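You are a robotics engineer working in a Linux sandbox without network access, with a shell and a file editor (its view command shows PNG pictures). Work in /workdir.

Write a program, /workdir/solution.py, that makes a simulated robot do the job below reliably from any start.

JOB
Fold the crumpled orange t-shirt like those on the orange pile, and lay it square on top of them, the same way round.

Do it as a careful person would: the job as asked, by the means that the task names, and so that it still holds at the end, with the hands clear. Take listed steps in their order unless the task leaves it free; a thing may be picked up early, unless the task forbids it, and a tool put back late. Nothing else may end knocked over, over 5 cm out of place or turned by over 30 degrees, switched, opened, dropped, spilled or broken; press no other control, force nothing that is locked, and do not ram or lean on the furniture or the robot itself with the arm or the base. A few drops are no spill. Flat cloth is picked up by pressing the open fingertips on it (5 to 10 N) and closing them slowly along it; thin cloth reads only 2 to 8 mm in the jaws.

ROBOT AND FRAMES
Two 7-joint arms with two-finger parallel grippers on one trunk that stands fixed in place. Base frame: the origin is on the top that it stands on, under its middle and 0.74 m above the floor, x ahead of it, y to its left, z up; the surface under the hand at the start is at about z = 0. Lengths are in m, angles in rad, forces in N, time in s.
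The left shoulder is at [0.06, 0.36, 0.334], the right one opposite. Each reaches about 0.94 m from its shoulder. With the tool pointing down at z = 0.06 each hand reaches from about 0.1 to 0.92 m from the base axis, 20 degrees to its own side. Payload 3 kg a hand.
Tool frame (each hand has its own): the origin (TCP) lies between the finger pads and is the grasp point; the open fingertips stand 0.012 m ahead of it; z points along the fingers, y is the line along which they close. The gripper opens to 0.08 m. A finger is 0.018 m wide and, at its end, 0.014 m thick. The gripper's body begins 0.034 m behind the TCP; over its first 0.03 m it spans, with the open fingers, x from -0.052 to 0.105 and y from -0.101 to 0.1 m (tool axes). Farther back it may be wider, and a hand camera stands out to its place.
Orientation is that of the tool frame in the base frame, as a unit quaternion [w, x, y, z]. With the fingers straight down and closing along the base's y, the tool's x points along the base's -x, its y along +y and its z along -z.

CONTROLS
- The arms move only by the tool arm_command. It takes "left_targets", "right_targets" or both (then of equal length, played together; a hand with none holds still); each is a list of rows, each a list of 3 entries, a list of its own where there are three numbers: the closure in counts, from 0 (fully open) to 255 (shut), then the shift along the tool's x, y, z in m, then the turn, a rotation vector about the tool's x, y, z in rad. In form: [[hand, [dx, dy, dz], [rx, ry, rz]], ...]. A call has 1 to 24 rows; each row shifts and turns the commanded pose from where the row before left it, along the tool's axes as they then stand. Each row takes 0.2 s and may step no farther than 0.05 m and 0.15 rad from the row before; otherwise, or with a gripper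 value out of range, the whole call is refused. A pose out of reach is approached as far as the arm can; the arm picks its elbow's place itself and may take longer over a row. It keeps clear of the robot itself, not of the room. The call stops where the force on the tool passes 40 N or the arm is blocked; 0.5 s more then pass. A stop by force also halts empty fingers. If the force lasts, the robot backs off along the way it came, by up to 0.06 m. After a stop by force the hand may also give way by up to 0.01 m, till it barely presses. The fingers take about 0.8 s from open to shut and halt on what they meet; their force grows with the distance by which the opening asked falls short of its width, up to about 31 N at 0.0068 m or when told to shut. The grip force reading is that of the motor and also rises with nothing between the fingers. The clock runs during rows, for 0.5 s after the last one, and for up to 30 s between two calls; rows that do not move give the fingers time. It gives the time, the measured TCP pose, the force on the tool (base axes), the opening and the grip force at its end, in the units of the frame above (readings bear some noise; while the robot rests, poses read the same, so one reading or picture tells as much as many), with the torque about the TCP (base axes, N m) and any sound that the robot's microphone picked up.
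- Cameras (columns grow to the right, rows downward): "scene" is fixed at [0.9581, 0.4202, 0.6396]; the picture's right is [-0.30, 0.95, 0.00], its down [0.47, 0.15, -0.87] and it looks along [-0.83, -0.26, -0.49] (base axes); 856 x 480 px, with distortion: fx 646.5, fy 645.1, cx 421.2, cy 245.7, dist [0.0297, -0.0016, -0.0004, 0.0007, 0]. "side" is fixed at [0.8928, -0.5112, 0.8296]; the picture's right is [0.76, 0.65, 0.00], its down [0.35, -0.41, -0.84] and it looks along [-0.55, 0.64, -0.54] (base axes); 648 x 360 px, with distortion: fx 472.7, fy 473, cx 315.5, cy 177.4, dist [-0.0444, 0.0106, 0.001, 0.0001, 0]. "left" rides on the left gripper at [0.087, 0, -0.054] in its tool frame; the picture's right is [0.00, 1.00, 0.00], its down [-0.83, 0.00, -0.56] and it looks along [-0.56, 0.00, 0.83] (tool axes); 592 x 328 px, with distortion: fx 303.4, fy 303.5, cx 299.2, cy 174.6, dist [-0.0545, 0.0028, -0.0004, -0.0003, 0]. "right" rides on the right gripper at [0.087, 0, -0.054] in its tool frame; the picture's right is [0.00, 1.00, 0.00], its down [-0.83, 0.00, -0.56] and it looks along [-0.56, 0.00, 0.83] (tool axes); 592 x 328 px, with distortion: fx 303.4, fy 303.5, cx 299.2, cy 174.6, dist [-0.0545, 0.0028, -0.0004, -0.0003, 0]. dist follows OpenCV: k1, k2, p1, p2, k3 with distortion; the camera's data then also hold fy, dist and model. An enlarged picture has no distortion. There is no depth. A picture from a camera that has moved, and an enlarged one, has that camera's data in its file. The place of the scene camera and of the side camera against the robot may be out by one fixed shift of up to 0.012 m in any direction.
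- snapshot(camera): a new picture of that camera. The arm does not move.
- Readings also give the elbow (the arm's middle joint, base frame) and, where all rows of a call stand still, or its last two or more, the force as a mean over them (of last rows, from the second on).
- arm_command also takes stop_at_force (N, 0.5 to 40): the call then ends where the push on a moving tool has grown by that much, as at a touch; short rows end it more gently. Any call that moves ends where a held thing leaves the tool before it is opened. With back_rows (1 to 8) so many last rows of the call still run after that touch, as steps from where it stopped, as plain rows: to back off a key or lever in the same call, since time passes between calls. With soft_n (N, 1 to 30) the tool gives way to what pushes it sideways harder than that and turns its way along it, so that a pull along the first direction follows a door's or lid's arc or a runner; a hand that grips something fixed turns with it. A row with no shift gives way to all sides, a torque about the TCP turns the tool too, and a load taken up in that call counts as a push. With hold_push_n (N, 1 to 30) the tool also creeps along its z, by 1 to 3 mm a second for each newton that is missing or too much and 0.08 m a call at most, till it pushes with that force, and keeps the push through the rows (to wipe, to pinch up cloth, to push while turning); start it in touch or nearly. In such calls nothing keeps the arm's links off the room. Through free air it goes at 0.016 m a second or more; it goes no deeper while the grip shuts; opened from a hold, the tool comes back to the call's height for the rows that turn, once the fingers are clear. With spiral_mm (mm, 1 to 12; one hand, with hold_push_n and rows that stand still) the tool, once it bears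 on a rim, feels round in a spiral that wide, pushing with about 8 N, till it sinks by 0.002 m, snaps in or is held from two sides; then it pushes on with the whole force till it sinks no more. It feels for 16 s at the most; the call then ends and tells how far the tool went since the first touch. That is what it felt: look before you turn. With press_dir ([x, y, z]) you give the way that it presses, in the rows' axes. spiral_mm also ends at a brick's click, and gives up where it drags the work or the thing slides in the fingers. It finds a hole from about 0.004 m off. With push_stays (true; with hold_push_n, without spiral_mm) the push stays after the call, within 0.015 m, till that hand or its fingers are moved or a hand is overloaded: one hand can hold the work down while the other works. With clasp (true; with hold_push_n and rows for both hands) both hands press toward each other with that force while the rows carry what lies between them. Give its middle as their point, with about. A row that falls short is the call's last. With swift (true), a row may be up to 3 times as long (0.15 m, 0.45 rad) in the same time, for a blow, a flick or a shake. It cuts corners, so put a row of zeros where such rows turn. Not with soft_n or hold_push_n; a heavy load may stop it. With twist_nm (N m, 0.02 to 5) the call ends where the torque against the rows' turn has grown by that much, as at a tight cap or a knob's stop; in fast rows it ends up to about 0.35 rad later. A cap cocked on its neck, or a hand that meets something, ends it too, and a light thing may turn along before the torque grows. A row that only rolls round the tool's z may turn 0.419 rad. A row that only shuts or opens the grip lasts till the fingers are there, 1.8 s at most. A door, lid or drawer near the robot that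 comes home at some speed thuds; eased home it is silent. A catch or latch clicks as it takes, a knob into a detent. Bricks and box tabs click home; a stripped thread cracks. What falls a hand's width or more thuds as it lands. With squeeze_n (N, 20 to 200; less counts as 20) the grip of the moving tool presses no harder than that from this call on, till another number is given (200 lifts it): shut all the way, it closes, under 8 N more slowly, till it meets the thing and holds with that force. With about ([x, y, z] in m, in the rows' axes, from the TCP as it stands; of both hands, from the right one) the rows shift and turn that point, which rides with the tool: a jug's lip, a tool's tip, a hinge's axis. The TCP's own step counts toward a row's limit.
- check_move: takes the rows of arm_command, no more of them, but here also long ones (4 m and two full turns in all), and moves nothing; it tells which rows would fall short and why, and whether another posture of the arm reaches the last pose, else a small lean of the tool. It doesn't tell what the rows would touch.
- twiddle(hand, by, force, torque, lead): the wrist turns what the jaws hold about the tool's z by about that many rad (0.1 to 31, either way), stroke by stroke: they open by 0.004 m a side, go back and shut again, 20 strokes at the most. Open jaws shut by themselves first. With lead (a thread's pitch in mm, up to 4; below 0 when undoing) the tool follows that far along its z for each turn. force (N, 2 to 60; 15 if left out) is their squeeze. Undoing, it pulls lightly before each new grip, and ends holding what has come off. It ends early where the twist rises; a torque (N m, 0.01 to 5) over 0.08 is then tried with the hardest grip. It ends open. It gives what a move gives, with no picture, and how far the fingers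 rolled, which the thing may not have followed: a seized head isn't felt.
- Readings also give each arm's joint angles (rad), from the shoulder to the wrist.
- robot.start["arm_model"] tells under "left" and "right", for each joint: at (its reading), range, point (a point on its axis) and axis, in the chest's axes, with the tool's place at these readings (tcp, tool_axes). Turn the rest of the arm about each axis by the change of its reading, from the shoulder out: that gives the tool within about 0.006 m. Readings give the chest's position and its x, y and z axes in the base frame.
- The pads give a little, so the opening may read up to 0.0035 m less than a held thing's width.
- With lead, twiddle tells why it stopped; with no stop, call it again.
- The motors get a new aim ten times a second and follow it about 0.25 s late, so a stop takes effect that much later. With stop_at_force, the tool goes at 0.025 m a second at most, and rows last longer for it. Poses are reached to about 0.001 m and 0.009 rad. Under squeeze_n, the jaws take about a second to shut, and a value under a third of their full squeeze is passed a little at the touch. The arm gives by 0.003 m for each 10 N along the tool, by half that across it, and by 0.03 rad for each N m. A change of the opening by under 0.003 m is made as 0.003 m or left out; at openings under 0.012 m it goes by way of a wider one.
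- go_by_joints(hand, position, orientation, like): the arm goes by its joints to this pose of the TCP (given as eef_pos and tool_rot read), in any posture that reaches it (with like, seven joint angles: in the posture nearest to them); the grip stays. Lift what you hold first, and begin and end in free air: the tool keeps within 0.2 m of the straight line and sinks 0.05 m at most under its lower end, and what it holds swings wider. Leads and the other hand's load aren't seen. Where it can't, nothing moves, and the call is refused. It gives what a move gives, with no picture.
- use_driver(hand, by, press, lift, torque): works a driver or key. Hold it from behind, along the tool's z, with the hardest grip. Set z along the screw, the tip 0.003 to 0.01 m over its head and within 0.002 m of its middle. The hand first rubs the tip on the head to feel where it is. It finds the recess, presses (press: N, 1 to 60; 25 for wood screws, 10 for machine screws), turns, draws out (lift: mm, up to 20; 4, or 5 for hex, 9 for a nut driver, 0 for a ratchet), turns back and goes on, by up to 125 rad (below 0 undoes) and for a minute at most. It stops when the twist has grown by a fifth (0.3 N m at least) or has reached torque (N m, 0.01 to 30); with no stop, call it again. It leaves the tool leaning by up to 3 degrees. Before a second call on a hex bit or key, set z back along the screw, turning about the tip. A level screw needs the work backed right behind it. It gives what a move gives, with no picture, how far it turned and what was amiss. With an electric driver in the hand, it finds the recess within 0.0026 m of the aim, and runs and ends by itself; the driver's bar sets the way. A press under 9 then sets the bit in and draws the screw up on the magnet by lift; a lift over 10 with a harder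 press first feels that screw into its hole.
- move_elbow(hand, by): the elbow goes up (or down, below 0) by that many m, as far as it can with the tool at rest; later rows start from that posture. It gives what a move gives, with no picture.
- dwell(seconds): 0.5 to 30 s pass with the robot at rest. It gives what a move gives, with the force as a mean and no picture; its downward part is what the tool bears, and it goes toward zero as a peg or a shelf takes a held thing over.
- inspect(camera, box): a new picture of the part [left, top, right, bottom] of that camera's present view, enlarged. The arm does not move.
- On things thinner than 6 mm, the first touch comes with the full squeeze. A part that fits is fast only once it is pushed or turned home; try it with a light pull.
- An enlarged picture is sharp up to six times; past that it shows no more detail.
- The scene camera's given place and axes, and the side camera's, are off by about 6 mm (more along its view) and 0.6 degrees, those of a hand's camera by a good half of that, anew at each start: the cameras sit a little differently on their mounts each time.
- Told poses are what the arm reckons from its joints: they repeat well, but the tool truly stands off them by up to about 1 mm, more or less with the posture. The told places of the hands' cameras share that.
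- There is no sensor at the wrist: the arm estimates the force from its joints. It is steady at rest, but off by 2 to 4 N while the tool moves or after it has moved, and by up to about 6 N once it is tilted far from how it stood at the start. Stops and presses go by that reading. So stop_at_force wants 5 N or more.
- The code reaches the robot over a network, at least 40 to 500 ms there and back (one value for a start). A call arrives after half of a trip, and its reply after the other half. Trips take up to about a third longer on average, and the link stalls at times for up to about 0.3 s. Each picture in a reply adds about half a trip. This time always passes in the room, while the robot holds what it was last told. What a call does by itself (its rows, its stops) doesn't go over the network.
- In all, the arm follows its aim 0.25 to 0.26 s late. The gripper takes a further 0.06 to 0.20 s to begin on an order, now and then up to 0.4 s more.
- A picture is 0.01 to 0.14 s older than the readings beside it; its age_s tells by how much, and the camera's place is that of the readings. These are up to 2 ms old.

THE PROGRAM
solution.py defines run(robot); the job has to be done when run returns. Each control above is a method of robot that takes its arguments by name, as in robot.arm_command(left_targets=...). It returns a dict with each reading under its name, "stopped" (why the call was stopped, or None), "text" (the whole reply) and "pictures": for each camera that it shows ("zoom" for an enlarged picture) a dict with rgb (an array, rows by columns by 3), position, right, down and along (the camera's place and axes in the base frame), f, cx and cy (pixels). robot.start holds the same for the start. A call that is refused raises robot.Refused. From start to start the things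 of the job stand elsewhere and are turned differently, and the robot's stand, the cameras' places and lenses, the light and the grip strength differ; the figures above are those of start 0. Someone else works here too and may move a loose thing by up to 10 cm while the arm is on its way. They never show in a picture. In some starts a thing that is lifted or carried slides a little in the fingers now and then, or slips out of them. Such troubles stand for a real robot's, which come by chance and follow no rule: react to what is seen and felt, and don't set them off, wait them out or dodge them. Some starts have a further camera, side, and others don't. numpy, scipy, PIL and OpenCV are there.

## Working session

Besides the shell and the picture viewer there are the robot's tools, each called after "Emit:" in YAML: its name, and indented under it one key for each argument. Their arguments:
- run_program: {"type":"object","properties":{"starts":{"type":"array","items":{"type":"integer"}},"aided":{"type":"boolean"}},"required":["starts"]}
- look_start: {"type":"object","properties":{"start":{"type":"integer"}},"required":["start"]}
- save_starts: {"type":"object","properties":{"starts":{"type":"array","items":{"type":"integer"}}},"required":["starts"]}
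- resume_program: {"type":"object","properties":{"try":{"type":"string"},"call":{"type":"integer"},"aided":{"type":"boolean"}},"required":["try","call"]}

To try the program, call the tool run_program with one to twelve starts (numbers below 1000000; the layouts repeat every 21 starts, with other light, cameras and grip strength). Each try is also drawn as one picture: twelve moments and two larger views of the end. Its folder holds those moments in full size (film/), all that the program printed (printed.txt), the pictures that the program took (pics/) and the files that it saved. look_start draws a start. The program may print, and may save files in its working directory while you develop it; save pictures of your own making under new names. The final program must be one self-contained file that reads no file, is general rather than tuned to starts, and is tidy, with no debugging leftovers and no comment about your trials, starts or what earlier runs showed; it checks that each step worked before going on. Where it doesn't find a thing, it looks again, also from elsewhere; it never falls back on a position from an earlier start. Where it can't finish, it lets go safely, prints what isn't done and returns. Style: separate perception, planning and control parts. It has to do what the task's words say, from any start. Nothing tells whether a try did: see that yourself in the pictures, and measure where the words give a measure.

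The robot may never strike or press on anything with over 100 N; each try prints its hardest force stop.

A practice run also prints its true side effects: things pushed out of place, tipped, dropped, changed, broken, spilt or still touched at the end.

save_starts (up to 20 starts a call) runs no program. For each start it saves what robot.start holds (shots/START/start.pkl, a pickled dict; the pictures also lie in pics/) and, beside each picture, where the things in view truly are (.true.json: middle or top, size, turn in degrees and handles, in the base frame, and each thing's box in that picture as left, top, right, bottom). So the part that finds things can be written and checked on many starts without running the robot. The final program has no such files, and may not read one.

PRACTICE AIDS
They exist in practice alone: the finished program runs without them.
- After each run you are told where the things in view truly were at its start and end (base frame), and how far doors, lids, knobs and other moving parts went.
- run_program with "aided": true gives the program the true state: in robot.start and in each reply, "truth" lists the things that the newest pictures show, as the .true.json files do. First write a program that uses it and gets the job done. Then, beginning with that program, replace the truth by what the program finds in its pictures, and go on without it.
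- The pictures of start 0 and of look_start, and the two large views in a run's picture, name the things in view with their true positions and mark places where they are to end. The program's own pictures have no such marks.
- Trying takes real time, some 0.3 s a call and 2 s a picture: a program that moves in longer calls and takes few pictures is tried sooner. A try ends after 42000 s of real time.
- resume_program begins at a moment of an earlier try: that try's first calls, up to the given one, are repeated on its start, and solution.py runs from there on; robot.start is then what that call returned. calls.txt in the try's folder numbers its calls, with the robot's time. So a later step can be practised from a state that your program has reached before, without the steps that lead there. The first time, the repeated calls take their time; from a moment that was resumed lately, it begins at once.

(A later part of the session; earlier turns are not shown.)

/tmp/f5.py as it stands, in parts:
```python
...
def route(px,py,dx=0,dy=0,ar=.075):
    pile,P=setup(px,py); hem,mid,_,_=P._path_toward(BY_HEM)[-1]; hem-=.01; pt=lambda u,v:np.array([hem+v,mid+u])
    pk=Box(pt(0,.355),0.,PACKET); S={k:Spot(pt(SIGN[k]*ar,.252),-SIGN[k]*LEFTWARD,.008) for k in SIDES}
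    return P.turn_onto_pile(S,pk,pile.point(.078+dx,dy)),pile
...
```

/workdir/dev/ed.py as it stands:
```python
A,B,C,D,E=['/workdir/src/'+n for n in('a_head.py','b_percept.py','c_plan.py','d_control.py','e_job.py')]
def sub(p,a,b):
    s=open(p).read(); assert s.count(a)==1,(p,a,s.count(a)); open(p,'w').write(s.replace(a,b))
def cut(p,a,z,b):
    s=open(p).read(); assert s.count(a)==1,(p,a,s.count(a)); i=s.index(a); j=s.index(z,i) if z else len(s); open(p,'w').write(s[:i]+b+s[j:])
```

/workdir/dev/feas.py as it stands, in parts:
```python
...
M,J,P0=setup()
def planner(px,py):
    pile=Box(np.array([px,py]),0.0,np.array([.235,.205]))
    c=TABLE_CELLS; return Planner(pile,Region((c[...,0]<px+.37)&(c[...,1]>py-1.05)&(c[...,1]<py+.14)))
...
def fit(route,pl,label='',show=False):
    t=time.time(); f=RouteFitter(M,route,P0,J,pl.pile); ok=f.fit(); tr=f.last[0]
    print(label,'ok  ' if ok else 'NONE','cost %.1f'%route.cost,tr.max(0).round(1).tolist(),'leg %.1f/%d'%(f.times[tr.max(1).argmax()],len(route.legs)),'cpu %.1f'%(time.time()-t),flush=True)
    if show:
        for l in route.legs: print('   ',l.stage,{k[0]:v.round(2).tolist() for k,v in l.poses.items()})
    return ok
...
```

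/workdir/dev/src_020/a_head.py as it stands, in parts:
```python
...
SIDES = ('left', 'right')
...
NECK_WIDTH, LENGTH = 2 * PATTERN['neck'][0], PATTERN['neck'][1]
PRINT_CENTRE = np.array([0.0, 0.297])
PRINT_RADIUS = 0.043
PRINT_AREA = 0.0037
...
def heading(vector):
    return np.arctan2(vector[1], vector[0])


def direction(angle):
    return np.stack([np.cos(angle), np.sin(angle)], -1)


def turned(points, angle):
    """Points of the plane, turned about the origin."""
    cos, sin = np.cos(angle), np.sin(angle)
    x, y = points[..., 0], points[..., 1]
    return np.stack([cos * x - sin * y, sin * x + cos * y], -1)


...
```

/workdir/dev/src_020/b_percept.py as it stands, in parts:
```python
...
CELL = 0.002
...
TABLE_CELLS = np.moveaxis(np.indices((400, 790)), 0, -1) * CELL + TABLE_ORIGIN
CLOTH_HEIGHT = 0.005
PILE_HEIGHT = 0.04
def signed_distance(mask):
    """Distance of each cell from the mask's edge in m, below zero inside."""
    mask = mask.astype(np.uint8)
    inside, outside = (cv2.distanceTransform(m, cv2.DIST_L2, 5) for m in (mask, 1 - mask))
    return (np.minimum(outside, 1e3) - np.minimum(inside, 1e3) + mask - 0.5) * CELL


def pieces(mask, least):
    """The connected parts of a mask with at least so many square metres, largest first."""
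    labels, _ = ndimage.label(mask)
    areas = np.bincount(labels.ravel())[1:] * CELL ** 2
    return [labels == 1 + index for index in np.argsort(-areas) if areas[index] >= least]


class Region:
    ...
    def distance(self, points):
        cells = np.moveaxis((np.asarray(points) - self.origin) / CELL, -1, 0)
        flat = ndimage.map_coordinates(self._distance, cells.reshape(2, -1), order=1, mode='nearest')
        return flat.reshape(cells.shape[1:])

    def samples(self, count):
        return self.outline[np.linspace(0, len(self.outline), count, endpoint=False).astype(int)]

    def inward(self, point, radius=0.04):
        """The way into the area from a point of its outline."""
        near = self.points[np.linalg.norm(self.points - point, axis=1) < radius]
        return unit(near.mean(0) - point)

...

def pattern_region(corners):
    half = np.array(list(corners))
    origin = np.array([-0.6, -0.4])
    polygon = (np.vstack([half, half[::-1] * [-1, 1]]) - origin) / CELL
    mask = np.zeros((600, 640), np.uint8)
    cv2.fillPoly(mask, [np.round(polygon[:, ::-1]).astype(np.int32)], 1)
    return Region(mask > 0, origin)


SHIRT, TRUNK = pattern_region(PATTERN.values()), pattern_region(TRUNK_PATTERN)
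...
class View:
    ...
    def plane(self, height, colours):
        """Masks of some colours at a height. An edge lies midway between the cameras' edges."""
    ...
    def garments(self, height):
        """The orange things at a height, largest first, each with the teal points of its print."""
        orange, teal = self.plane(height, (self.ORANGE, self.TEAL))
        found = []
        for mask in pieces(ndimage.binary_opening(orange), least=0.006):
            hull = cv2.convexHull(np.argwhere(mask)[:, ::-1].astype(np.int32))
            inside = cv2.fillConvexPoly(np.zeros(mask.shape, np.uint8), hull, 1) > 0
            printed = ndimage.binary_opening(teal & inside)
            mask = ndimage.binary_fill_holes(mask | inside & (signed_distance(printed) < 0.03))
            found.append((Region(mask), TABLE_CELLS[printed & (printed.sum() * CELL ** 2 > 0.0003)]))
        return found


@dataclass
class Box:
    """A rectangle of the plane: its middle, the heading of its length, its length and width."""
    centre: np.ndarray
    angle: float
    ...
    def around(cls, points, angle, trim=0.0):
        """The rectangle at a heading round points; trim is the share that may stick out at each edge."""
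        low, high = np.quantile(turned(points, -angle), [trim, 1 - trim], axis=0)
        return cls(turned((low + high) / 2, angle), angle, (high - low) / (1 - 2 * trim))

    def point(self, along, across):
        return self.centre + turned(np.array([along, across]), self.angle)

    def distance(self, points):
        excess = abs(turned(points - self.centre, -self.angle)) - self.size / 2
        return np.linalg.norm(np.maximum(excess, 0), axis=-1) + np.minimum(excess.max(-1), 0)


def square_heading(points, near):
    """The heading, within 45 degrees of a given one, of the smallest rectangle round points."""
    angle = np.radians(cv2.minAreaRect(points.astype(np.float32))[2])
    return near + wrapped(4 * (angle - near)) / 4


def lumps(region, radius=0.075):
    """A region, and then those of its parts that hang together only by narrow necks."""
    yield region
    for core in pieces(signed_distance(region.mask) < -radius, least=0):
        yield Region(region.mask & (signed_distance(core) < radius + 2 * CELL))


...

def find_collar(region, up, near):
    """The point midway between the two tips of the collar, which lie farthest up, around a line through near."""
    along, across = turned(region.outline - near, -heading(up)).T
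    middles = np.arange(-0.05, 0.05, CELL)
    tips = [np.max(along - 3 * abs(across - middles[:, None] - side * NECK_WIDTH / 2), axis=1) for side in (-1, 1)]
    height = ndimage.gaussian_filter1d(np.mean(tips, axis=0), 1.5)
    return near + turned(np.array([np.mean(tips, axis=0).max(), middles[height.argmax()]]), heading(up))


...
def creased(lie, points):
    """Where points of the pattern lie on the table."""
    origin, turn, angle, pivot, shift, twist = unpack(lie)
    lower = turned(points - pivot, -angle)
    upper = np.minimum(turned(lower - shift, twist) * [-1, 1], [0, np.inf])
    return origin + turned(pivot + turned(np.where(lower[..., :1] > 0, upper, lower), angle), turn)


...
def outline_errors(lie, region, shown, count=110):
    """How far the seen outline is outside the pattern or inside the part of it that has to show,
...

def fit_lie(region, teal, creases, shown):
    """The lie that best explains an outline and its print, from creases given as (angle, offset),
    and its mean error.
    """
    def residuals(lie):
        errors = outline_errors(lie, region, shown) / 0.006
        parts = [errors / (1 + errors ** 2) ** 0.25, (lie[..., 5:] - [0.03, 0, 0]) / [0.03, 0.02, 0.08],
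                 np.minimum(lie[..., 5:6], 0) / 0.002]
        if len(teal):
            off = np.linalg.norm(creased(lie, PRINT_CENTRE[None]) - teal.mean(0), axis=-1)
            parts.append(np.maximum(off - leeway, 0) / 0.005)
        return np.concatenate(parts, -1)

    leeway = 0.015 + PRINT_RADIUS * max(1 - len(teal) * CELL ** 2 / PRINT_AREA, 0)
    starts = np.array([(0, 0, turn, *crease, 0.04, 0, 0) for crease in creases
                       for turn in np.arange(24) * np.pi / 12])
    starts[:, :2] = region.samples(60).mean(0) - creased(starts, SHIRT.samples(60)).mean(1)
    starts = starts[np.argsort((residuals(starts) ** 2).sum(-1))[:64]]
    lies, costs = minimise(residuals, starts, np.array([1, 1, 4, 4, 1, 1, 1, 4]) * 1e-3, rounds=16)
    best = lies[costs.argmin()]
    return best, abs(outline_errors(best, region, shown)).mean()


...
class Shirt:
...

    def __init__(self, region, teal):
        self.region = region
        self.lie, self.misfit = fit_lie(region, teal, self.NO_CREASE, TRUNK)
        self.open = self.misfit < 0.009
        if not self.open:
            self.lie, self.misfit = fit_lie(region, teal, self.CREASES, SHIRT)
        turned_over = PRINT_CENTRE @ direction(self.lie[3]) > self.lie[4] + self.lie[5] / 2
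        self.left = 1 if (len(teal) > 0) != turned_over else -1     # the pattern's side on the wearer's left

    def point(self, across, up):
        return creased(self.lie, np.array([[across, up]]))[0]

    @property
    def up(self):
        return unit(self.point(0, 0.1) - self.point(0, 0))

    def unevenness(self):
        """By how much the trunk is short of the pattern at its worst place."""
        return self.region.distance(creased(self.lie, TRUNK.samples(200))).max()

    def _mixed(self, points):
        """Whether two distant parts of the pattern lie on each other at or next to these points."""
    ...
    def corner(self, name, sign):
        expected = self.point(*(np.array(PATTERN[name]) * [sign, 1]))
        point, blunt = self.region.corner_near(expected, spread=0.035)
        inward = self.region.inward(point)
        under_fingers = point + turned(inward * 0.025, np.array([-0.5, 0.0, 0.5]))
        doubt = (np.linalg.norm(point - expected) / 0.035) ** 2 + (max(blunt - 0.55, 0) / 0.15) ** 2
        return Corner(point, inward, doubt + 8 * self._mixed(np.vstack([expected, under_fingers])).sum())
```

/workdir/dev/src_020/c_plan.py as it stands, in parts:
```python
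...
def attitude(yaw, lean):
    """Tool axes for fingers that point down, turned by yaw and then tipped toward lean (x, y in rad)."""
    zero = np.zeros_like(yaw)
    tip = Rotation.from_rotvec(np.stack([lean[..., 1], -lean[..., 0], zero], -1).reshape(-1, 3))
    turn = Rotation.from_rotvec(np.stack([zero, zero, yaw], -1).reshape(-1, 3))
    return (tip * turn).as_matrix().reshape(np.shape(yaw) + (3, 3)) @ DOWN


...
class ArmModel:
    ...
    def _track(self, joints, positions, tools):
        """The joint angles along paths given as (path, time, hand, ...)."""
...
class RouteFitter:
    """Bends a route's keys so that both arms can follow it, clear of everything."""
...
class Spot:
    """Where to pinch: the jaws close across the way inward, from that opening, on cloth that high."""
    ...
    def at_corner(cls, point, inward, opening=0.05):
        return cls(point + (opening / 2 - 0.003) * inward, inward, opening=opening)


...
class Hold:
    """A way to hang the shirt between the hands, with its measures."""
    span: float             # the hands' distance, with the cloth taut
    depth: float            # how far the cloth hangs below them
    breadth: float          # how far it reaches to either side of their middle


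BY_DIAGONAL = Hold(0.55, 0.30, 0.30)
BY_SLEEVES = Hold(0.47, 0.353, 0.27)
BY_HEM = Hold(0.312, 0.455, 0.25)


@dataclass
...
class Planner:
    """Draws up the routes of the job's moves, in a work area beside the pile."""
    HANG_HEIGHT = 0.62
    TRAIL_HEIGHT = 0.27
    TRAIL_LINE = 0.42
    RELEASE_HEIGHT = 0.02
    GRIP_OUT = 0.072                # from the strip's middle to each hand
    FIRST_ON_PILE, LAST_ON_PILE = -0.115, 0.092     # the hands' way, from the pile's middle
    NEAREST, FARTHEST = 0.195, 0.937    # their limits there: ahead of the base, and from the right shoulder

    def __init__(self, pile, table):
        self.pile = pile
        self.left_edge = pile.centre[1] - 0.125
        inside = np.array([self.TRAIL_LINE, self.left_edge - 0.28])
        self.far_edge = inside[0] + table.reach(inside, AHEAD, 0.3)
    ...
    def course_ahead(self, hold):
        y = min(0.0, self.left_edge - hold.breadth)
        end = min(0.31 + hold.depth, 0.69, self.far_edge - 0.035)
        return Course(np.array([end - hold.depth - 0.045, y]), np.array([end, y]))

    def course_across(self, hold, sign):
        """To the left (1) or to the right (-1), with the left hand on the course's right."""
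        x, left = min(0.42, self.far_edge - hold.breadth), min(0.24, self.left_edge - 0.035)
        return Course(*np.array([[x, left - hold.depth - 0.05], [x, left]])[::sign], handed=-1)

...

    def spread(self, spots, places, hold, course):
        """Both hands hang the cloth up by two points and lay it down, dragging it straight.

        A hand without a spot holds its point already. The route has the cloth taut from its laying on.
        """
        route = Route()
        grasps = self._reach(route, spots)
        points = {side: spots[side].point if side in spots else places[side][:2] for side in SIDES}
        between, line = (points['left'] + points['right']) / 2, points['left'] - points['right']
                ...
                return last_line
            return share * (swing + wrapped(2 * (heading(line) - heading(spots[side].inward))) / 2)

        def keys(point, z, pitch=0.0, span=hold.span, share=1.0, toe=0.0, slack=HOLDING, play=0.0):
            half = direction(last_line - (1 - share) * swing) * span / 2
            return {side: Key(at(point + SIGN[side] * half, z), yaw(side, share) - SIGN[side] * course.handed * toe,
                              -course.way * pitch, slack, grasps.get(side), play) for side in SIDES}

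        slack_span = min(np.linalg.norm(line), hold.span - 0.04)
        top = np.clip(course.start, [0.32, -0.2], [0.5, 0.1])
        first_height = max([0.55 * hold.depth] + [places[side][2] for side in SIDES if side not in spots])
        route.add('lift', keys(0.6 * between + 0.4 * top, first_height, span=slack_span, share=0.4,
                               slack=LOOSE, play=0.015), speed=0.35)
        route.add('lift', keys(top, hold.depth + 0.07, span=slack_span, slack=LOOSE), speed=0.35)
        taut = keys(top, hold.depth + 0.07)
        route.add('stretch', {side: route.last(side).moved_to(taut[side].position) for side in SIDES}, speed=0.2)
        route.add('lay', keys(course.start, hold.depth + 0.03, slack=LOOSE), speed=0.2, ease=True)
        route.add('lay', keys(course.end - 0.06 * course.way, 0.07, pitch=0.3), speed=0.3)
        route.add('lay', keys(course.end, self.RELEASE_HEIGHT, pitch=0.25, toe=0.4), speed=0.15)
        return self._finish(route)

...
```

```bash
cd /workdir
PYTHONPATH=dev python3 - <<'EOF'
from ed import *
# ---- perception: Garment
sub(B,'''def pattern_region(corners):''','''class Garment(Region):
    """A region of cloth, with the points of its print's teal and all its points that aren't orange."""

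    def __init__(self, mask, orange, teal):
        super().__init__(mask)
        self.colours = orange, teal
        self.teal, self.printed = TABLE_CELLS[mask & teal], TABLE_CELLS[mask & ~orange]
        self.print_share = len(self.teal) * CELL ** 2 / PRINT_AREA

    def part(self, mask):
        return Garment(self.mask & mask, *self.colours)


def pattern_region(corners):''')
cut(B,'''        """The orange things at a height, largest first, each with''','''

@dataclass
class Box''','''        """The orange things at a height, largest first."""
        orange, teal = self.plane(height, (self.ORANGE, self.TEAL))
        found = []
        for mask in pieces(ndimage.binary_opening(orange), least=0.006):
            hull = cv2.convexHull(np.argwhere(mask)[:, ::-1].astype(np.int32))
            inside = cv2.fillConvexPoly(np.zeros(mask.shape, np.uint8), hull, 1) > 0
            printed = ndimage.binary_opening(teal & inside)
            mask = ndimage.binary_fill_holes(mask | inside & (signed_distance(printed) < 0.03))
            found.append(Garment(mask, orange, printed & (printed.sum() * CELL ** 2 > 0.0003)))
        return found
''')
cut(B,'def lumps(region','def find_collar','''def lumps(garment, radius=0.075):
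    """A garment, and then those of its parts that hang together only by narrow necks."""
    yield garment
    for core in pieces(signed_distance(garment.mask) < -radius, least=0):
        yield garment.part(signed_distance(core) < radius + 2 * CELL)


def find_pile(view):
    """The pile's top, headed from the collar to the fold, and the middle of its print; or None."""
    footprint = np.any([garment.mask for garment in view.garments(CLOTH_HEIGHT)], axis=0)
    for whole in view.garments(PILE_HEIGHT):
        for top in lumps(whole):
            points = TABLE_CELLS[top.mask & footprint]
            if top.print_share < 0.27 or len(points) * CELL ** 2 < 0.03:
                continue
            box = Box.around(points, square_heading(points, heading(top.teal.mean(0) - points.mean(0))))
            if (abs(box.size - [LENGTH / 2, 0.21]) < 0.04).all() and top.area > 0.8 * box.size.prod():
                return box, top.teal.mean(0)
    return None


def misplacement(view, pile, pile_print):
    """How far a shirt on the pile sticks out over an edge, and how far its print is off the pile's."""
    for top in view.garments(PILE_HEIGHT + 0.015):
        if top.distance(pile.centre) < 0 and top.print_share > 0.4:
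            box = Box.around(top.points, pile.angle, trim=0.002)
            overhang = abs(turned(box.centre - pile.centre, -pile.angle)) + (box.size - pile.size) / 2
            return overhang.max(), abs(turned(top.teal.mean(0) - pile_print, -pile.angle)).max()
    return np.inf, np.inf


def find_shirt(view, pile):
    """The garment that lies beside the pile, or None."""
    beside = pile.distance(TABLE_CELLS) > 0.03
    found = []
    for garment in view.garments(CLOTH_HEIGHT):
        if pile.distance(garment.points).min() > 0:
            found.append(garment)
        else:
            found += map(garment.part, pieces(garment.mask & beside, least=0.004))
    return max(found, key=lambda garment: garment.area, default=None)


''')
sub(B,'def fit_lie(region, teal, creases, shown):','def fit_lie(garment, creases, shown):')
sub(B,'errors = outline_errors(lie, region, shown) / 0.006','errors = outline_errors(lie, garment, shown) / 0.006')
sub(B,'''        if len(teal):
            off = np.linalg.norm(creased(lie, PRINT_CENTRE[None]) - teal.mean(0), axis=-1)''','''        if garment.print_share:
            off = np.linalg.norm(creased(lie, PRINT_CENTRE[None]) - garment.teal.mean(0), axis=-1)''')
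sub(B,'max(1 - len(teal) * CELL ** 2 / PRINT_AREA, 0)','max(1 - garment.print_share, 0)')
sub(B,'starts[:, :2] = region.samples(60)','starts[:, :2] = garment.samples(60)')
sub(B,'abs(outline_errors(best, region, shown)).mean()','abs(outline_errors(best, garment, shown)).mean()')
cut(B,'''    def __init__(self, region, teal):''','''    def point(self, across, up):''','''    def __init__(self, garment, laid_face_up):
        self.garment = garment
        self.lie, self.misfit = fit_lie(garment, self.NO_CREASE, TRUNK)
        self.open = self.misfit < 0.009
        if not self.open:
            self.lie, self.misfit = fit_lie(garment, self.CREASES, SHIRT)
        self.left = self._wearers_left(laid_face_up)

    def _wearers_left(self, laid_face_up):
        """The pattern's side (1 or -1) that is on the wearer's left.

        A sliver of the print tells the front; folded over at the chest, a shirt may hide all of it.
        """
        def facing(point):
            return -1 if point @ direction(self.lie[3]) > self.lie[4] + self.lie[5] / 2 else 1

        if laid_face_up and not self.open:
            return facing(np.array([0.0, 0.1]))
        sliver = np.linalg.norm(self.garment.printed - self.point(*PRINT_CENTRE), axis=1) < PRINT_RADIUS + 0.03
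        return facing(PRINT_CENTRE) * (1 if self.garment.print_share or sliver.sum() * CELL ** 2 > 0.0001 else -1)

''')
sub(B,'return self.region.distance(creased(','return self.garment.distance(creased(')
sub(B,'self.region.corner_near','self.garment.corner_near')
sub(B,'self.region.inward(point)','self.garment.inward(point)')
# ---- planning
cut(C,'''    breadth: float ''','''

@dataclass
class Course''','''    breadth: float          # how far it reaches to either side of their middle
    nearest: float          # the hands' least distance while they lift it


BY_DIAGONAL = Hold(0.55, 0.30, 0.30, 0.0)
BY_SLEEVES = Hold(0.47, 0.353, 0.27, 0.3)
BY_HEM = Hold(0.312, 0.455, 0.25, 0.272)
''')
cut(C,'''    def course_across(self''','''    def spread(self''','''    def course_back(self, hold):
        y = min(0.0, self.left_edge - hold.breadth)
        end = min(0.31, self.far_edge - 0.035 - hold.depth)
        return Course(np.array([end + hold.depth + 0.045, y]), np.array([end, y]), handed=-1)

    def courses_across(self, hold, handed):
        """To the right and to the left."""
        x = max(min(0.42, self.far_edge - hold.breadth), 0.2 + hold.span / 2)
        left = min(hold.depth / 2 + 0.015, self.left_edge - 0.035)
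        ends = np.array([[x, left], [x, left - hold.depth - 0.05]])
        return [Course(*ends, handed), Course(*ends[::-1], handed)]

    def courses(self, hold, handed):
        """Where to lay the shirt down so that it falls face up, in groups of equal merit, the best first.

        handed tells whether the wearer's left (1) or right (-1) is in the left hand. Once the shirt is
        face up, the edge of its hem can only turn under, where it does no harm.
        """
        if hold is BY_HEM:
            return [[self.course_ahead(hold)] if handed > 0 else self.courses_across(hold, -1)]
        return [[self.course_back(hold)]] if handed > 0 else [self.courses_across(hold, 1), [self.course_ahead(hold)]]

''')
sub(C,"slack_span = min(np.linalg.norm(line), hold.span - 0.04)","slack_span = np.clip(np.linalg.norm(line), hold.nearest, hold.span - 0.04)")
sub(C,"GRIP_OUT = 0.072 ","GRIP_OUT = 0.075 ")
EOF
cat > dev/f3.py <<'EOF'
exec(open('/workdir/dev/feas.py').read())
def sp(p,a): return Spot.at_corner(np.array(p),direction(np.radians(a)))
for px,py in eval(sys.argv[1]):
    P=planner(px,py); e=P.course_ahead(BY_DIAGONAL).end; dx,dy=e-[.61,0]
    A={'left':sp([.61+dx,.285+dy],-120),'right':sp([.298+dx,-.134+dy],35)}
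    B_={'left':sp([.29+dx,.134+dy],-35),'right':sp([.62+dx,-.29+dy],120)}
    for nm,S in (('A',A),('B',B_)):
        for h in (1,-1):
            for g in P.courses(BY_SLEEVES,h):
                for c in g: fit(P.spread(S,{},BY_SLEEVES,c),P,f'{px} {py} {nm} h{h} {c.start.round(2)} {c.end.round(2)}',len(sys.argv)>2)
EOF
nproc; (python3 dev/f3.py "[(.37,.38)]" & python3 dev/f3.py "[(.27,.53)]" & python3 dev/f3.py "[(.32,.33)]"; wait) | sort
```

```text
2
0.27 0.53 A h-1 [ 0.44 -0.21] [0.44 0.19] NONE cost 51.3 [3.7, 0.3, 1.2, 0.2, 0.0, 0.0, 0.0, 0.0] leg 13.1/15 cpu 17.1
0.27 0.53 A h-1 [0.21 0.  ] [0.6 0. ] ok   cost 0.0 [0.0, 0.0, 0.0, 0.0, 0.0, 0.0, 0.0, 0.0] leg 4.5/15 cpu 2.7
0.27 0.53 A h-1 [0.44 0.19] [ 0.44 -0.21] NONE cost 29.7 [3.5, 0.3, 0.0, 0.0, 0.0, 0.0, 0.0, 0.0] leg 8.8/15 cpu 9.7
0.27 0.53 A h1 [0.65 0.  ] [0.25 0.  ] ok   cost 19.0 [1.4, 0.0, 0.0, 0.0, 0.0, 0.0, 0.0, 0.0] leg 9.0/15 cpu 11.0
0.27 0.53 B h-1 [ 0.44 -0.21] [0.44 0.19] ok   cost 13.5 [0.8, 0.1, 0.3, 0.0, 0.0, 0.3, 0.0, 0.0] leg 12.0/15 cpu 12.2
0.27 0.53 B h-1 [0.21 0.  ] [0.6 0. ] ok   cost 0.0 [0.0, 0.0, 0.0, 0.0, 0.0, 0.0, 0.0, 0.0] leg 4.5/15 cpu 1.7
0.27 0.53 B h-1 [0.44 0.19] [ 0.44 -0.21] NONE cost 569.8 [12.1, 1.1, 0.0, 4.0, 0.0, 0.0, 0.0, 0.0] leg 13.0/15 cpu 8.1
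0.27 0.53 B h1 [0.65 0.  ] [0.25 0.  ] NONE cost 34.3 [3.7, 0.0, 0.0, 0.0, 0.0, 0.9, 0.0, 0.0] leg 12.0/15 cpu 9.9
0.32 0.33 A h-1 [ 0.25 -0.06] [ 0.65 -0.06] ok   cost 1.7 [0.2, 0.0, 0.0, 0.0, 0.0, 0.0, 0.0, 0.1] leg 3.0/15 cpu 5.0
0.32 0.33 A h-1 [ 0.44 -0.23] [0.44 0.17] NONE cost 76.3 [5.0, 0.1, 0.0, 0.0, 0.0, 0.5, 1.3, 1.4] leg 11.0/15 cpu 17.4
0.32 0.33 A h-1 [0.44 0.17] [ 0.44 -0.23] NONE cost 38.6 [3.0, 0.1, 0.0, 0.0, 0.0, 1.8, 0.0, 0.0] leg 12.0/15 cpu 13.8
0.32 0.33 A h1 [ 0.7  -0.06] [ 0.3  -0.06] ok   cost 10.4 [0.4, 0.0, 0.0, 0.0, 0.0, 0.0, 0.0, 0.0] leg 13.0/15 cpu 22.9
0.32 0.33 B h-1 [ 0.25 -0.06] [ 0.65 -0.06] ok   cost 0.5 [0.0, 0.0, 0.0, 0.0, 0.0, 0.0, 0.0, 0.0] leg 0.8/15 cpu 2.9
0.32 0.33 B h-1 [ 0.44 -0.23] [0.44 0.17] NONE cost 150.9 [8.7, 2.0, 3.9, 0.0, 0.0, 0.0, 2.8, 3.3] leg 13.2/15 cpu 3.3
0.32 0.33 B h-1 [0.44 0.17] [ 0.44 -0.23] ok   cost 16.6 [0.3, 0.2, 0.0, 0.0, 0.0, 0.0, 0.0, 0.1] leg 9.0/15 cpu 16.4
0.32 0.33 B h1 [ 0.7  -0.06] [ 0.3  -0.06] ok   cost 5.7 [0.5, 0.0, 0.0, 0.0, 0.0, 0.0, 0.0, 0.1] leg 12.0/15 cpu 4.2
0.37 0.38 A h-1 [ 0.27 -0.02] [ 0.66 -0.02] ok   cost 0.7 [0.1, 0.0, 0.0, 0.0, 0.0, 0.0, 0.0, 0.1] leg 8.0/15 cpu 2.4
0.37 0.38 A h-1 [ 0.44 -0.21] [0.44 0.19] ok   cost 32.6 [1.7, 0.6, 0.6, 0.0, 0.0, 0.0, 0.0, 0.0] leg 8.8/15 cpu 17.0
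0.37 0.38 A h-1 [0.44 0.19] [ 0.44 -0.21] ok   cost 16.8 [0.4, 0.1, 0.0, 0.0, 0.0, 0.0, 0.0, 0.0] leg 9.0/15 cpu 13.3
0.37 0.38 A h1 [ 0.71 -0.02] [ 0.31 -0.02] ok   cost 12.3 [1.6, 0.0, 0.0, 0.0, 0.0, 0.0, 0.0, 0.2] leg 12.0/15 cpu 12.0
0.37 0.38 B h-1 [ 0.27 -0.02] [ 0.66 -0.02] ok   cost 0.1 [0.0, 0.0, 0.0, 0.0, 0.0, 0.0, 0.0, 0.1] leg 7.0/15 cpu 1.0
0.37 0.38 B h-1 [ 0.44 -0.21] [0.44 0.19] ok   cost 19.7 [0.9, 0.1, 0.1, 0.0, 0.0, 0.6, 0.0, 0.0] leg 12.0/15 cpu 9.9
0.37 0.38 B h-1 [0.44 0.19] [ 0.44 -0.21] NONE cost 41.6 [2.6, 1.0, 0.0, 0.0, 0.5, 0.0, 0.0, 2.4] leg 12.0/15 cpu 15.0
0.37 0.38 B h1 [ 0.71 -0.02] [ 0.31 -0.02] ok   cost 11.9 [2.3, 0.0, 0.0, 0.0, 0.0, 0.0, 0.0, 0.0] leg 13.0/15 cpu 8.6
```

```bash
cd /workdir; cat > dev/f4.py <<'EOF'
exec(open('/workdir/dev/feas.py').read())
def sp(p,a): return Spot.at_corner(np.array(p),direction(np.radians(a)))
def detail(route,P):
    f=RouteFitter(M,route,P0,J,P.pile); ok=f.fit(); cur=dict(zip(SIDES,P0)); path=[]
    for l in route.legs:
        new={**cur,**l.poses}
        for s in np.linspace(0,1,5)[1:]: path.append([cur[k]*(1-s)+new[k]*s for k in SIDES])
        cur=new
    path=np.array(path)[None]; q=M._track(J,path[...,:3],attitude(path[...,3],path[...,4:]))[0]
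    print('cost',route.cost, 'low',M.low[0].round(2),'high',M.high[0].round(2))
    for i,l in enumerate(route.legs):
        qq=q[4*i+3]; ex=np.maximum(M.low-q[4*i:4*i+4],q[4*i:4*i+4]-M.high).max(0)
        print(l.stage,{k[0]:v.round(2).tolist() for k,v in l.poses.items()},[(SIDES[a][0],int(b)+1,round(float(qq[a,b]),2)) for a,b in np.argwhere(ex>-.02)])
if __name__=='__main__':
  for px,py in eval(sys.argv[1]):
    P=planner(px,py); e=P.course_ahead(BY_DIAGONAL).end; dx,dy=e-[.61,0]
    B_={'left':sp([.29+dx,.134+dy],-35),'right':sp([.62+dx,-.29+dy],120)}
    detail(P.spread(B_,{},BY_SLEEVES,P.course_back(BY_SLEEVES)),P)
EOF
python3 dev/f4.py "[(.27,.53),(.37,.38)]"
```

```text
cost 34.26654872729413 low [-2.72 -1.59 -2.72  0.62 -2.72 -0.1  -3.36] high [2.74 1.61 2.74 2.92 2.74 3.   1.81]
reach {'l': [0.33, 0.16, 0.38, -0.29, -0.16, 0.03], 'r': [0.49, -0.23, 0.37, 1.1, -0.25, 0.06]} []
reach {'l': [0.3, 0.12, 0.12, -0.58, 0.04, 0.08], 'r': [0.6, -0.27, 0.12, 2.09, -0.05, 0.18]} [('l', 4, 2.9)]
reach {'l': [0.3, 0.12, 0.05, -0.6, 0.0, 0.0], 'r': [0.6, -0.27, 0.05, 2.07, -0.03, 0.06]} [('l', 4, 2.87)]
reach {'l': [0.3, 0.12, 0.02, -0.6, 0.0, 0.0], 'r': [0.6, -0.27, 0.02, 2.07, -0.03, 0.06]} []
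lift {'l': [0.39, 0.15, 0.19, -1.0, 0.05, -0.05], 'r': [0.55, -0.24, 0.19, 1.92, 0.06, 0.2]} []
lift {'l': [0.5, 0.22, 0.42, -1.56, 0.0, 0.01], 'r': [0.5, -0.22, 0.42, 1.55, -0.02, 0.03]} []
stretch {'l': [0.5, 0.24, 0.42, -1.56, 0.0, 0.01], 'r': [0.5, -0.24, 0.42, 1.55, -0.02, 0.03]} []
lay {'l': [0.65, 0.24, 0.38, -1.56, -0.1, -0.07], 'r': [0.65, -0.24, 0.38, 1.52, 0.42, -0.05]} []
lay {'l': [0.31, 0.24, 0.07, -1.58, 0.19, 0.41], 'r': [0.31, -0.24, 0.07, 1.51, 0.29, 0.0]} [('l', 4, 2.94), ('r', 4, 3.07)]
lay {'l': [0.25, 0.24, 0.02, -1.14, 0.1, 0.01], 'r': [0.25, -0.24, 0.02, 1.31, -0.38, 0.09]} [('l', 4, 2.9), ('r', 4, 2.95)]
leave {'l': [0.25, 0.24, 0.02, -1.14, 0.1, 0.01], 'r': [0.25, -0.24, 0.02, 1.31, -0.38, 0.09]} [('l', 4, 2.9), ('r', 4, 2.95)]
leave {'l': [0.25, 0.24, 0.06, -1.14, 0.1, 0.01], 'r': [0.25, -0.24, 0.06, 1.31, -0.38, 0.09]} [('l', 4, 3.01), ('r', 4, 3.01)]
leave {'l': [0.25, 0.24, 0.15, -1.16, -0.21, -0.18], 'r': [0.25, -0.24, 0.15, 1.31, -0.53, -0.08]} [('l', 4, 3.16), ('r', 4, 2.89)]
return {'l': [0.32, 0.22, 0.38, -0.59, -0.29, -0.07], 'r': [0.34, -0.22, 0.42, 0.66, -0.43, -0.07]} [('l', 4, 2.53)]
return {'l': [0.36, 0.2, 0.64, 0.0, -0.35, 0.0], 'r': [0.36, -0.2, 0.64, 0.0, -0.35, 0.0]} []
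cost 11.945062193614195 low [-2.72 -1.59 -2.72  0.62 -2.72 -0.1  -3.36] high [2.74 1.61 2.74 2.92 2.74 3.   1.81]
reach {'l': [0.34, 0.14, 0.38, -0.33, -0.2, 0.08], 'r': [0.48, -0.26, 0.37, 1.0, -0.09, 0.13]} []
reach {'l': [0.31, 0.08, 0.12, -0.63, -0.06, 0.1], 'r': [0.61, -0.32, 0.12, 2.08, 0.02, 0.18]} []
reach {'l': [0.31, 0.08, 0.05, -0.6, -0.02, 0.01], 'r': [0.61, -0.32, 0.05, 2.07, -0.01, 0.03]} []
reach {'l': [0.31, 0.08, 0.02, -0.6, -0.02, 0.01], 'r': [0.61, -0.32, 0.02, 2.07, -0.01, 0.03]} []
lift {'l': [0.39, 0.12, 0.19, -0.96, 0.09, 0.05], 'r': [0.56, -0.28, 0.19, 1.84, 0.0, -0.14]} []
lift {'l': [0.5, 0.2, 0.42, -1.59, -0.02, -0.05], 'r': [0.5, -0.23, 0.42, 1.61, -0.07, -0.01]} []
stretch {'l': [0.5, 0.22, 0.42, -1.59, -0.02, -0.05], 'r': [0.5, -0.25, 0.42, 1.61, -0.07, -0.01]} []
lay {'l': [0.71, 0.22, 0.38, -1.56, -0.01, 0.0], 'r': [0.71, -0.25, 0.38, 1.41, 0.08, 0.07]} []
lay {'l': [0.37, 0.22, 0.07, -1.56, 0.28, 0.06], 'r': [0.37, -0.25, 0.07, 1.6, -0.0, -0.03]} [('r', 4, 2.94)]
lay {'l': [0.31, 0.22, 0.02, -1.12, 0.3, 0.21], 'r': [0.31, -0.25, 0.02, 1.11, -0.17, -0.13]} [('r', 4, 2.88)]
leave {'l': [0.31, 0.22, 0.02, -1.12, 0.3, 0.21], 'r': [0.31, -0.25, 0.02, 1.11, -0.17, -0.13]} []
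leave {'l': [0.31, 0.22, 0.06, -1.12, 0.3, 0.21], 'r': [0.31, -0.25, 0.06, 1.11, -0.17, -0.13]} [('l', 4, 2.91), ('r', 4, 2.96)]
leave {'l': [0.31, 0.22, 0.15, -1.07, 0.11, 0.52], 'r': [0.31, -0.25, 0.15, 1.02, -0.15, -0.09]} [('l', 4, 2.89), ('r', 1, 2.8), ('r', 4, 2.96)]
return {'l': [0.35, 0.19, 0.37, -0.52, -0.17, 0.37], 'r': [0.34, -0.22, 0.39, 0.5, -0.25, -0.05]} [('r', 1, 2.66)]
return {'l': [0.36, 0.2, 0.64, 0.0, -0.35, 0.0], 'r': [0.36, -0.2, 0.64, 0.0, -0.35, 0.0]} []
```

```bash
cd /workdir; PYTHONPATH=dev python3 - <<'EOF'
from ed import *
cut(C,'''@dataclass
class Course:''','''    @property
    def way''','''@dataclass
class Course:
    """The hands' middle lays the cloth down from start to end; the left hand goes on its left (1) or right (-1).

    At the end the fingers lean back along it by the pitch.
    """
    start: np.ndarray
    end: np.ndarray
    handed: int = 1
    pitch: float = 0.28

''')
cut(C,'''    def course_back(self''','''    def spread(self''','''    def course_back(self, hold):
        y = min(0.0, self.left_edge - hold.breadth)
        end = min(0.32, self.far_edge - 0.025 - hold.depth)
        return Course(np.array([end + hold.depth + 0.045, y]), np.array([end, y]), handed=-1, pitch=-0.4)

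    def courses_across(self, hold):
        """To the right and to the left, with the left hand on the course's right."""
        x, left = min(0.42, self.far_edge - hold.breadth), min(0.24, self.left_edge - 0.035)
        ends = np.array([[x, left], [x, left - hold.depth - 0.05]])
        return [Course(*ends, handed=-1), Course(*ends[::-1], handed=-1)]

    def courses(self, hold, handed):
        """Where to lay the shirt down so that it falls face up, with its wearer's left (1) or right (-1)
        in the left hand. Once it is face up, the edge of its hem can only turn under, where it does no harm.
        """
        if hold is BY_HEM:
            return [self.course_ahead(hold)] if handed > 0 else self.courses_across(hold)
        return [self.course_back(hold) if handed > 0 else self.course_ahead(hold)]

''')
sub(C,"0.07, pitch=0.3), speed=0.3)","0.07, course.pitch), speed=0.3)")
sub(C,"self.RELEASE_HEIGHT, pitch=0.25, toe=0.4)","self.RELEASE_HEIGHT, course.pitch, toe=0.4)")
EOF
cat > dev/f3.py <<'EOF'
exec(open('/workdir/dev/feas.py').read())
def sp(p,a): return Spot.at_corner(np.array(p),direction(np.radians(a)))
for px,py in eval(sys.argv[1]):
    P=planner(px,py); e=P.course_ahead(BY_DIAGONAL).end; dx,dy=e-[.61,0]
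    A={'left':sp([.61+dx,.285+dy],-120),'right':sp([.298+dx,-.134+dy],35)}
    B_={'left':sp([.29+dx,.134+dy],-35),'right':sp([.62+dx,-.29+dy],120)}
    for nm,S in (('A',A),('B',B_)):
        for c in P.courses(BY_SLEEVES,1): fit(P.spread(S,{},BY_SLEEVES,c),P,f'{px} {py} {nm} back {c.start.round(2)} {c.end.round(2)}',len(sys.argv)>2)
    x,y=P.course_back(BY_SLEEVES).end+[.345,0]
    S={'left':sp([x,y+.175],-135),'right':sp([x,y-.175],135)}
    for c in P.courses(BY_HEM,1): fit(P.spread(S,{},BY_HEM,c),P,f'{px} {py} hem far {c.start.round(2)} {c.end.round(2)}',len(sys.argv)>2)
    x,y=P.course_ahead(BY_SLEEVES).end-[.345,0]
    S={'left':sp([x,y+.175],-45),'right':sp([x,y-.175],45)}
    for c in P.courses(BY_HEM,-1):
        fit(P.spread(S,{},BY_HEM,c),P,f'{px} {py} hem near across {c.start.round(2)} {c.end.round(2)}',len(sys.argv)>2)
        w=c.way[1]; x,y=c.end; S2={'left':sp([x-w*.17,y],-w*90+45*w*w*(1 if w>0 else -1)*(1 if w>0 else -1) if w>0 else 135),'right':sp([x+w*.17,y],-135 if w>0 else 45)}
        fit(P.spread(S2,{},BY_HEM,P.course_ahead(BY_HEM)),P,f'{px} {py} hem near across {c.start.round(2)} then ahead',len(sys.argv)>2)
EOF
(python3 dev/f3.py "[(.37,.38),(.32,.33)]" & python3 dev/f3.py "[(.27,.53),(.37,.58)]"; wait) | sort
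```

```text
0.27 0.53 A back [0.66 0.  ] [0.26 0.  ] ok   cost 0.9 [0.4, 0.0, 0.0, 0.0, 0.0, 0.2, 0.0, 0.0] leg 12.0/15 cpu 1.0
0.27 0.53 B back [0.66 0.  ] [0.26 0.  ] ok   cost 1.0 [0.4, 0.0, 0.0, 0.0, 0.0, 0.2, 0.0, 0.0] leg 12.0/15 cpu 1.1
0.27 0.53 hem far [0.1 0. ] [0.6 0. ] ok   cost 0.0 [0.0, 0.0, 0.0, 0.0, 0.0, 0.0, 0.0, 0.0] leg 0.3/15 cpu 4.4
0.27 0.53 hem near across [ 0.39 -0.26] [0.39 0.24] ok   cost 4.7 [0.4, 0.0, 0.0, 0.0, 0.0, 0.0, 0.0, 0.0] leg 4.3/15 cpu 2.0
0.27 0.53 hem near across [ 0.39 -0.26] then ahead ok   cost 8.0 [0.6, 0.0, 0.2, 0.0, 0.0, 0.0, 0.0, 0.0] leg 4.3/15 cpu 7.4
0.27 0.53 hem near across [0.39 0.24] [ 0.39 -0.26] ok   cost 3.7 [0.4, 0.1, 0.2, 0.0, 0.0, 0.0, 0.0, 0.1] leg 4.0/15 cpu 2.2
0.27 0.53 hem near across [0.39 0.24] then ahead ok   cost 12.8 [1.1, 0.0, 0.5, 0.0, 0.0, 0.0, 0.0, 0.0] leg 4.3/15 cpu 9.6
0.32 0.33 A back [ 0.71 -0.06] [ 0.31 -0.06] ok   cost 1.4 [0.2, 0.0, 0.0, 0.0, 0.0, 0.1, 0.0, 0.1] leg 3.0/15 cpu 1.8
0.32 0.33 B back [ 0.71 -0.06] [ 0.31 -0.06] ok   cost 0.4 [0.0, 0.0, 0.0, 0.0, 0.0, 0.1, 0.0, 0.1] leg 10.0/15 cpu 2.8
0.32 0.33 hem far [ 0.15 -0.04] [ 0.65 -0.04] ok   cost 2.0 [0.0, 0.0, 0.0, 0.0, 0.0, 0.0, 0.0, 0.1] leg 8.0/15 cpu 2.9
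0.32 0.33 hem near across [ 0.42 -0.34] [0.42 0.17] ok   cost 6.2 [0.5, 0.1, 0.0, 0.0, 0.0, 0.0, 0.1, 0.1] leg 4.3/15 cpu 7.0
0.32 0.33 hem near across [ 0.42 -0.34] then ahead ok   cost 5.3 [0.5, 0.0, 0.1, 0.0, 0.0, 0.0, 0.0, 0.2] leg 3.0/15 cpu 2.8
0.32 0.33 hem near across [0.42 0.17] [ 0.42 -0.34] ok   cost 8.3 [0.1, 0.1, 0.1, 0.0, 0.0, 0.0, 0.0, 0.1] leg 3.0/15 cpu 12.1
0.32 0.33 hem near across [0.42 0.17] then ahead ok   cost 18.6 [0.9, 0.0, 0.4, 0.0, 0.0, 0.0, 0.0, 0.0] leg 3.0/15 cpu 9.3
0.37 0.38 A back [ 0.72 -0.02] [ 0.32 -0.02] ok   cost 0.5 [0.0, 0.0, 0.0, 0.0, 0.0, 0.1, 0.0, 0.1] leg 10.0/15 cpu 2.0
0.37 0.38 B back [ 0.72 -0.02] [ 0.32 -0.02] ok   cost 0.3 [0.0, 0.0, 0.0, 0.0, 0.0, 0.0, 0.0, 0.0] leg 10.0/15 cpu 1.3
0.37 0.38 hem far [0.19 0.  ] [0.69 0.  ] ok   cost 0.7 [0.0, 0.0, 0.0, 0.0, 0.0, 0.0, 0.0, 0.1] leg 8.0/15 cpu 4.4
0.37 0.38 hem near across [ 0.42 -0.29] [0.42 0.22] ok   cost 3.7 [0.7, 0.0, 0.0, 0.0, 0.0, 0.0, 0.1, 0.0] leg 4.7/15 cpu 1.2
0.37 0.38 hem near across [ 0.42 -0.29] then ahead ok   cost 5.8 [0.3, 0.0, 0.2, 0.0, 0.0, 0.0, 0.0, 0.1] leg 3.0/15 cpu 2.6
0.37 0.38 hem near across [0.42 0.22] [ 0.42 -0.29] ok   cost 3.2 [0.0, 0.0, 0.3, 0.0, 0.0, 0.0, 0.0, 0.0] leg 10.0/15 cpu 2.7
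0.37 0.38 hem near across [0.42 0.22] then ahead ok   cost 9.6 [0.9, 0.1, 0.3, 0.0, 0.0, 0.0, 0.0, 0.0] leg 4.3/15 cpu 6.3
0.37 0.58 A back [0.72 0.  ] [0.32 0.  ] ok   cost 0.0 [0.0, 0.0, 0.0, 0.0, 0.0, 0.0, 0.0, 0.0] leg 10.0/15 cpu 1.1
0.37 0.58 B back [0.72 0.  ] [0.32 0.  ] ok   cost 0.0 [0.0, 0.0, 0.0, 0.0, 0.0, 0.0, 0.0, 0.0] leg 10.0/15 cpu 1.2
0.37 0.58 hem far [0.19 0.  ] [0.69 0.  ] ok   cost 0.0 [0.0, 0.0, 0.0, 0.0, 0.0, 0.0, 0.0, 0.0] leg 0.3/15 cpu 4.4
0.37 0.58 hem near across [ 0.42 -0.26] [0.42 0.24] ok   cost 1.5 [0.2, 0.1, 0.1, 0.0, 0.0, 0.0, 0.0, 0.0] leg 4.7/15 cpu 2.2
0.37 0.58 hem near across [ 0.42 -0.26] then ahead ok   cost 4.6 [0.3, 0.0, 0.0, 0.0, 0.0, 0.0, 0.0, 0.0] leg 3.0/15 cpu 2.7
0.37 0.58 hem near across [0.42 0.24] [ 0.42 -0.26] ok   cost 1.7 [0.1, 0.0, 0.2, 0.0, 0.0, 0.0, 0.0, 0.0] leg 10.0/15 cpu 2.0
0.37 0.58 hem near across [0.42 0.24] then ahead ok   cost 7.0 [0.5, 0.1, 0.3, 0.0, 0.0, 0.0, 0.0, 0.0] leg 4.3/15 cpu 6.0
```

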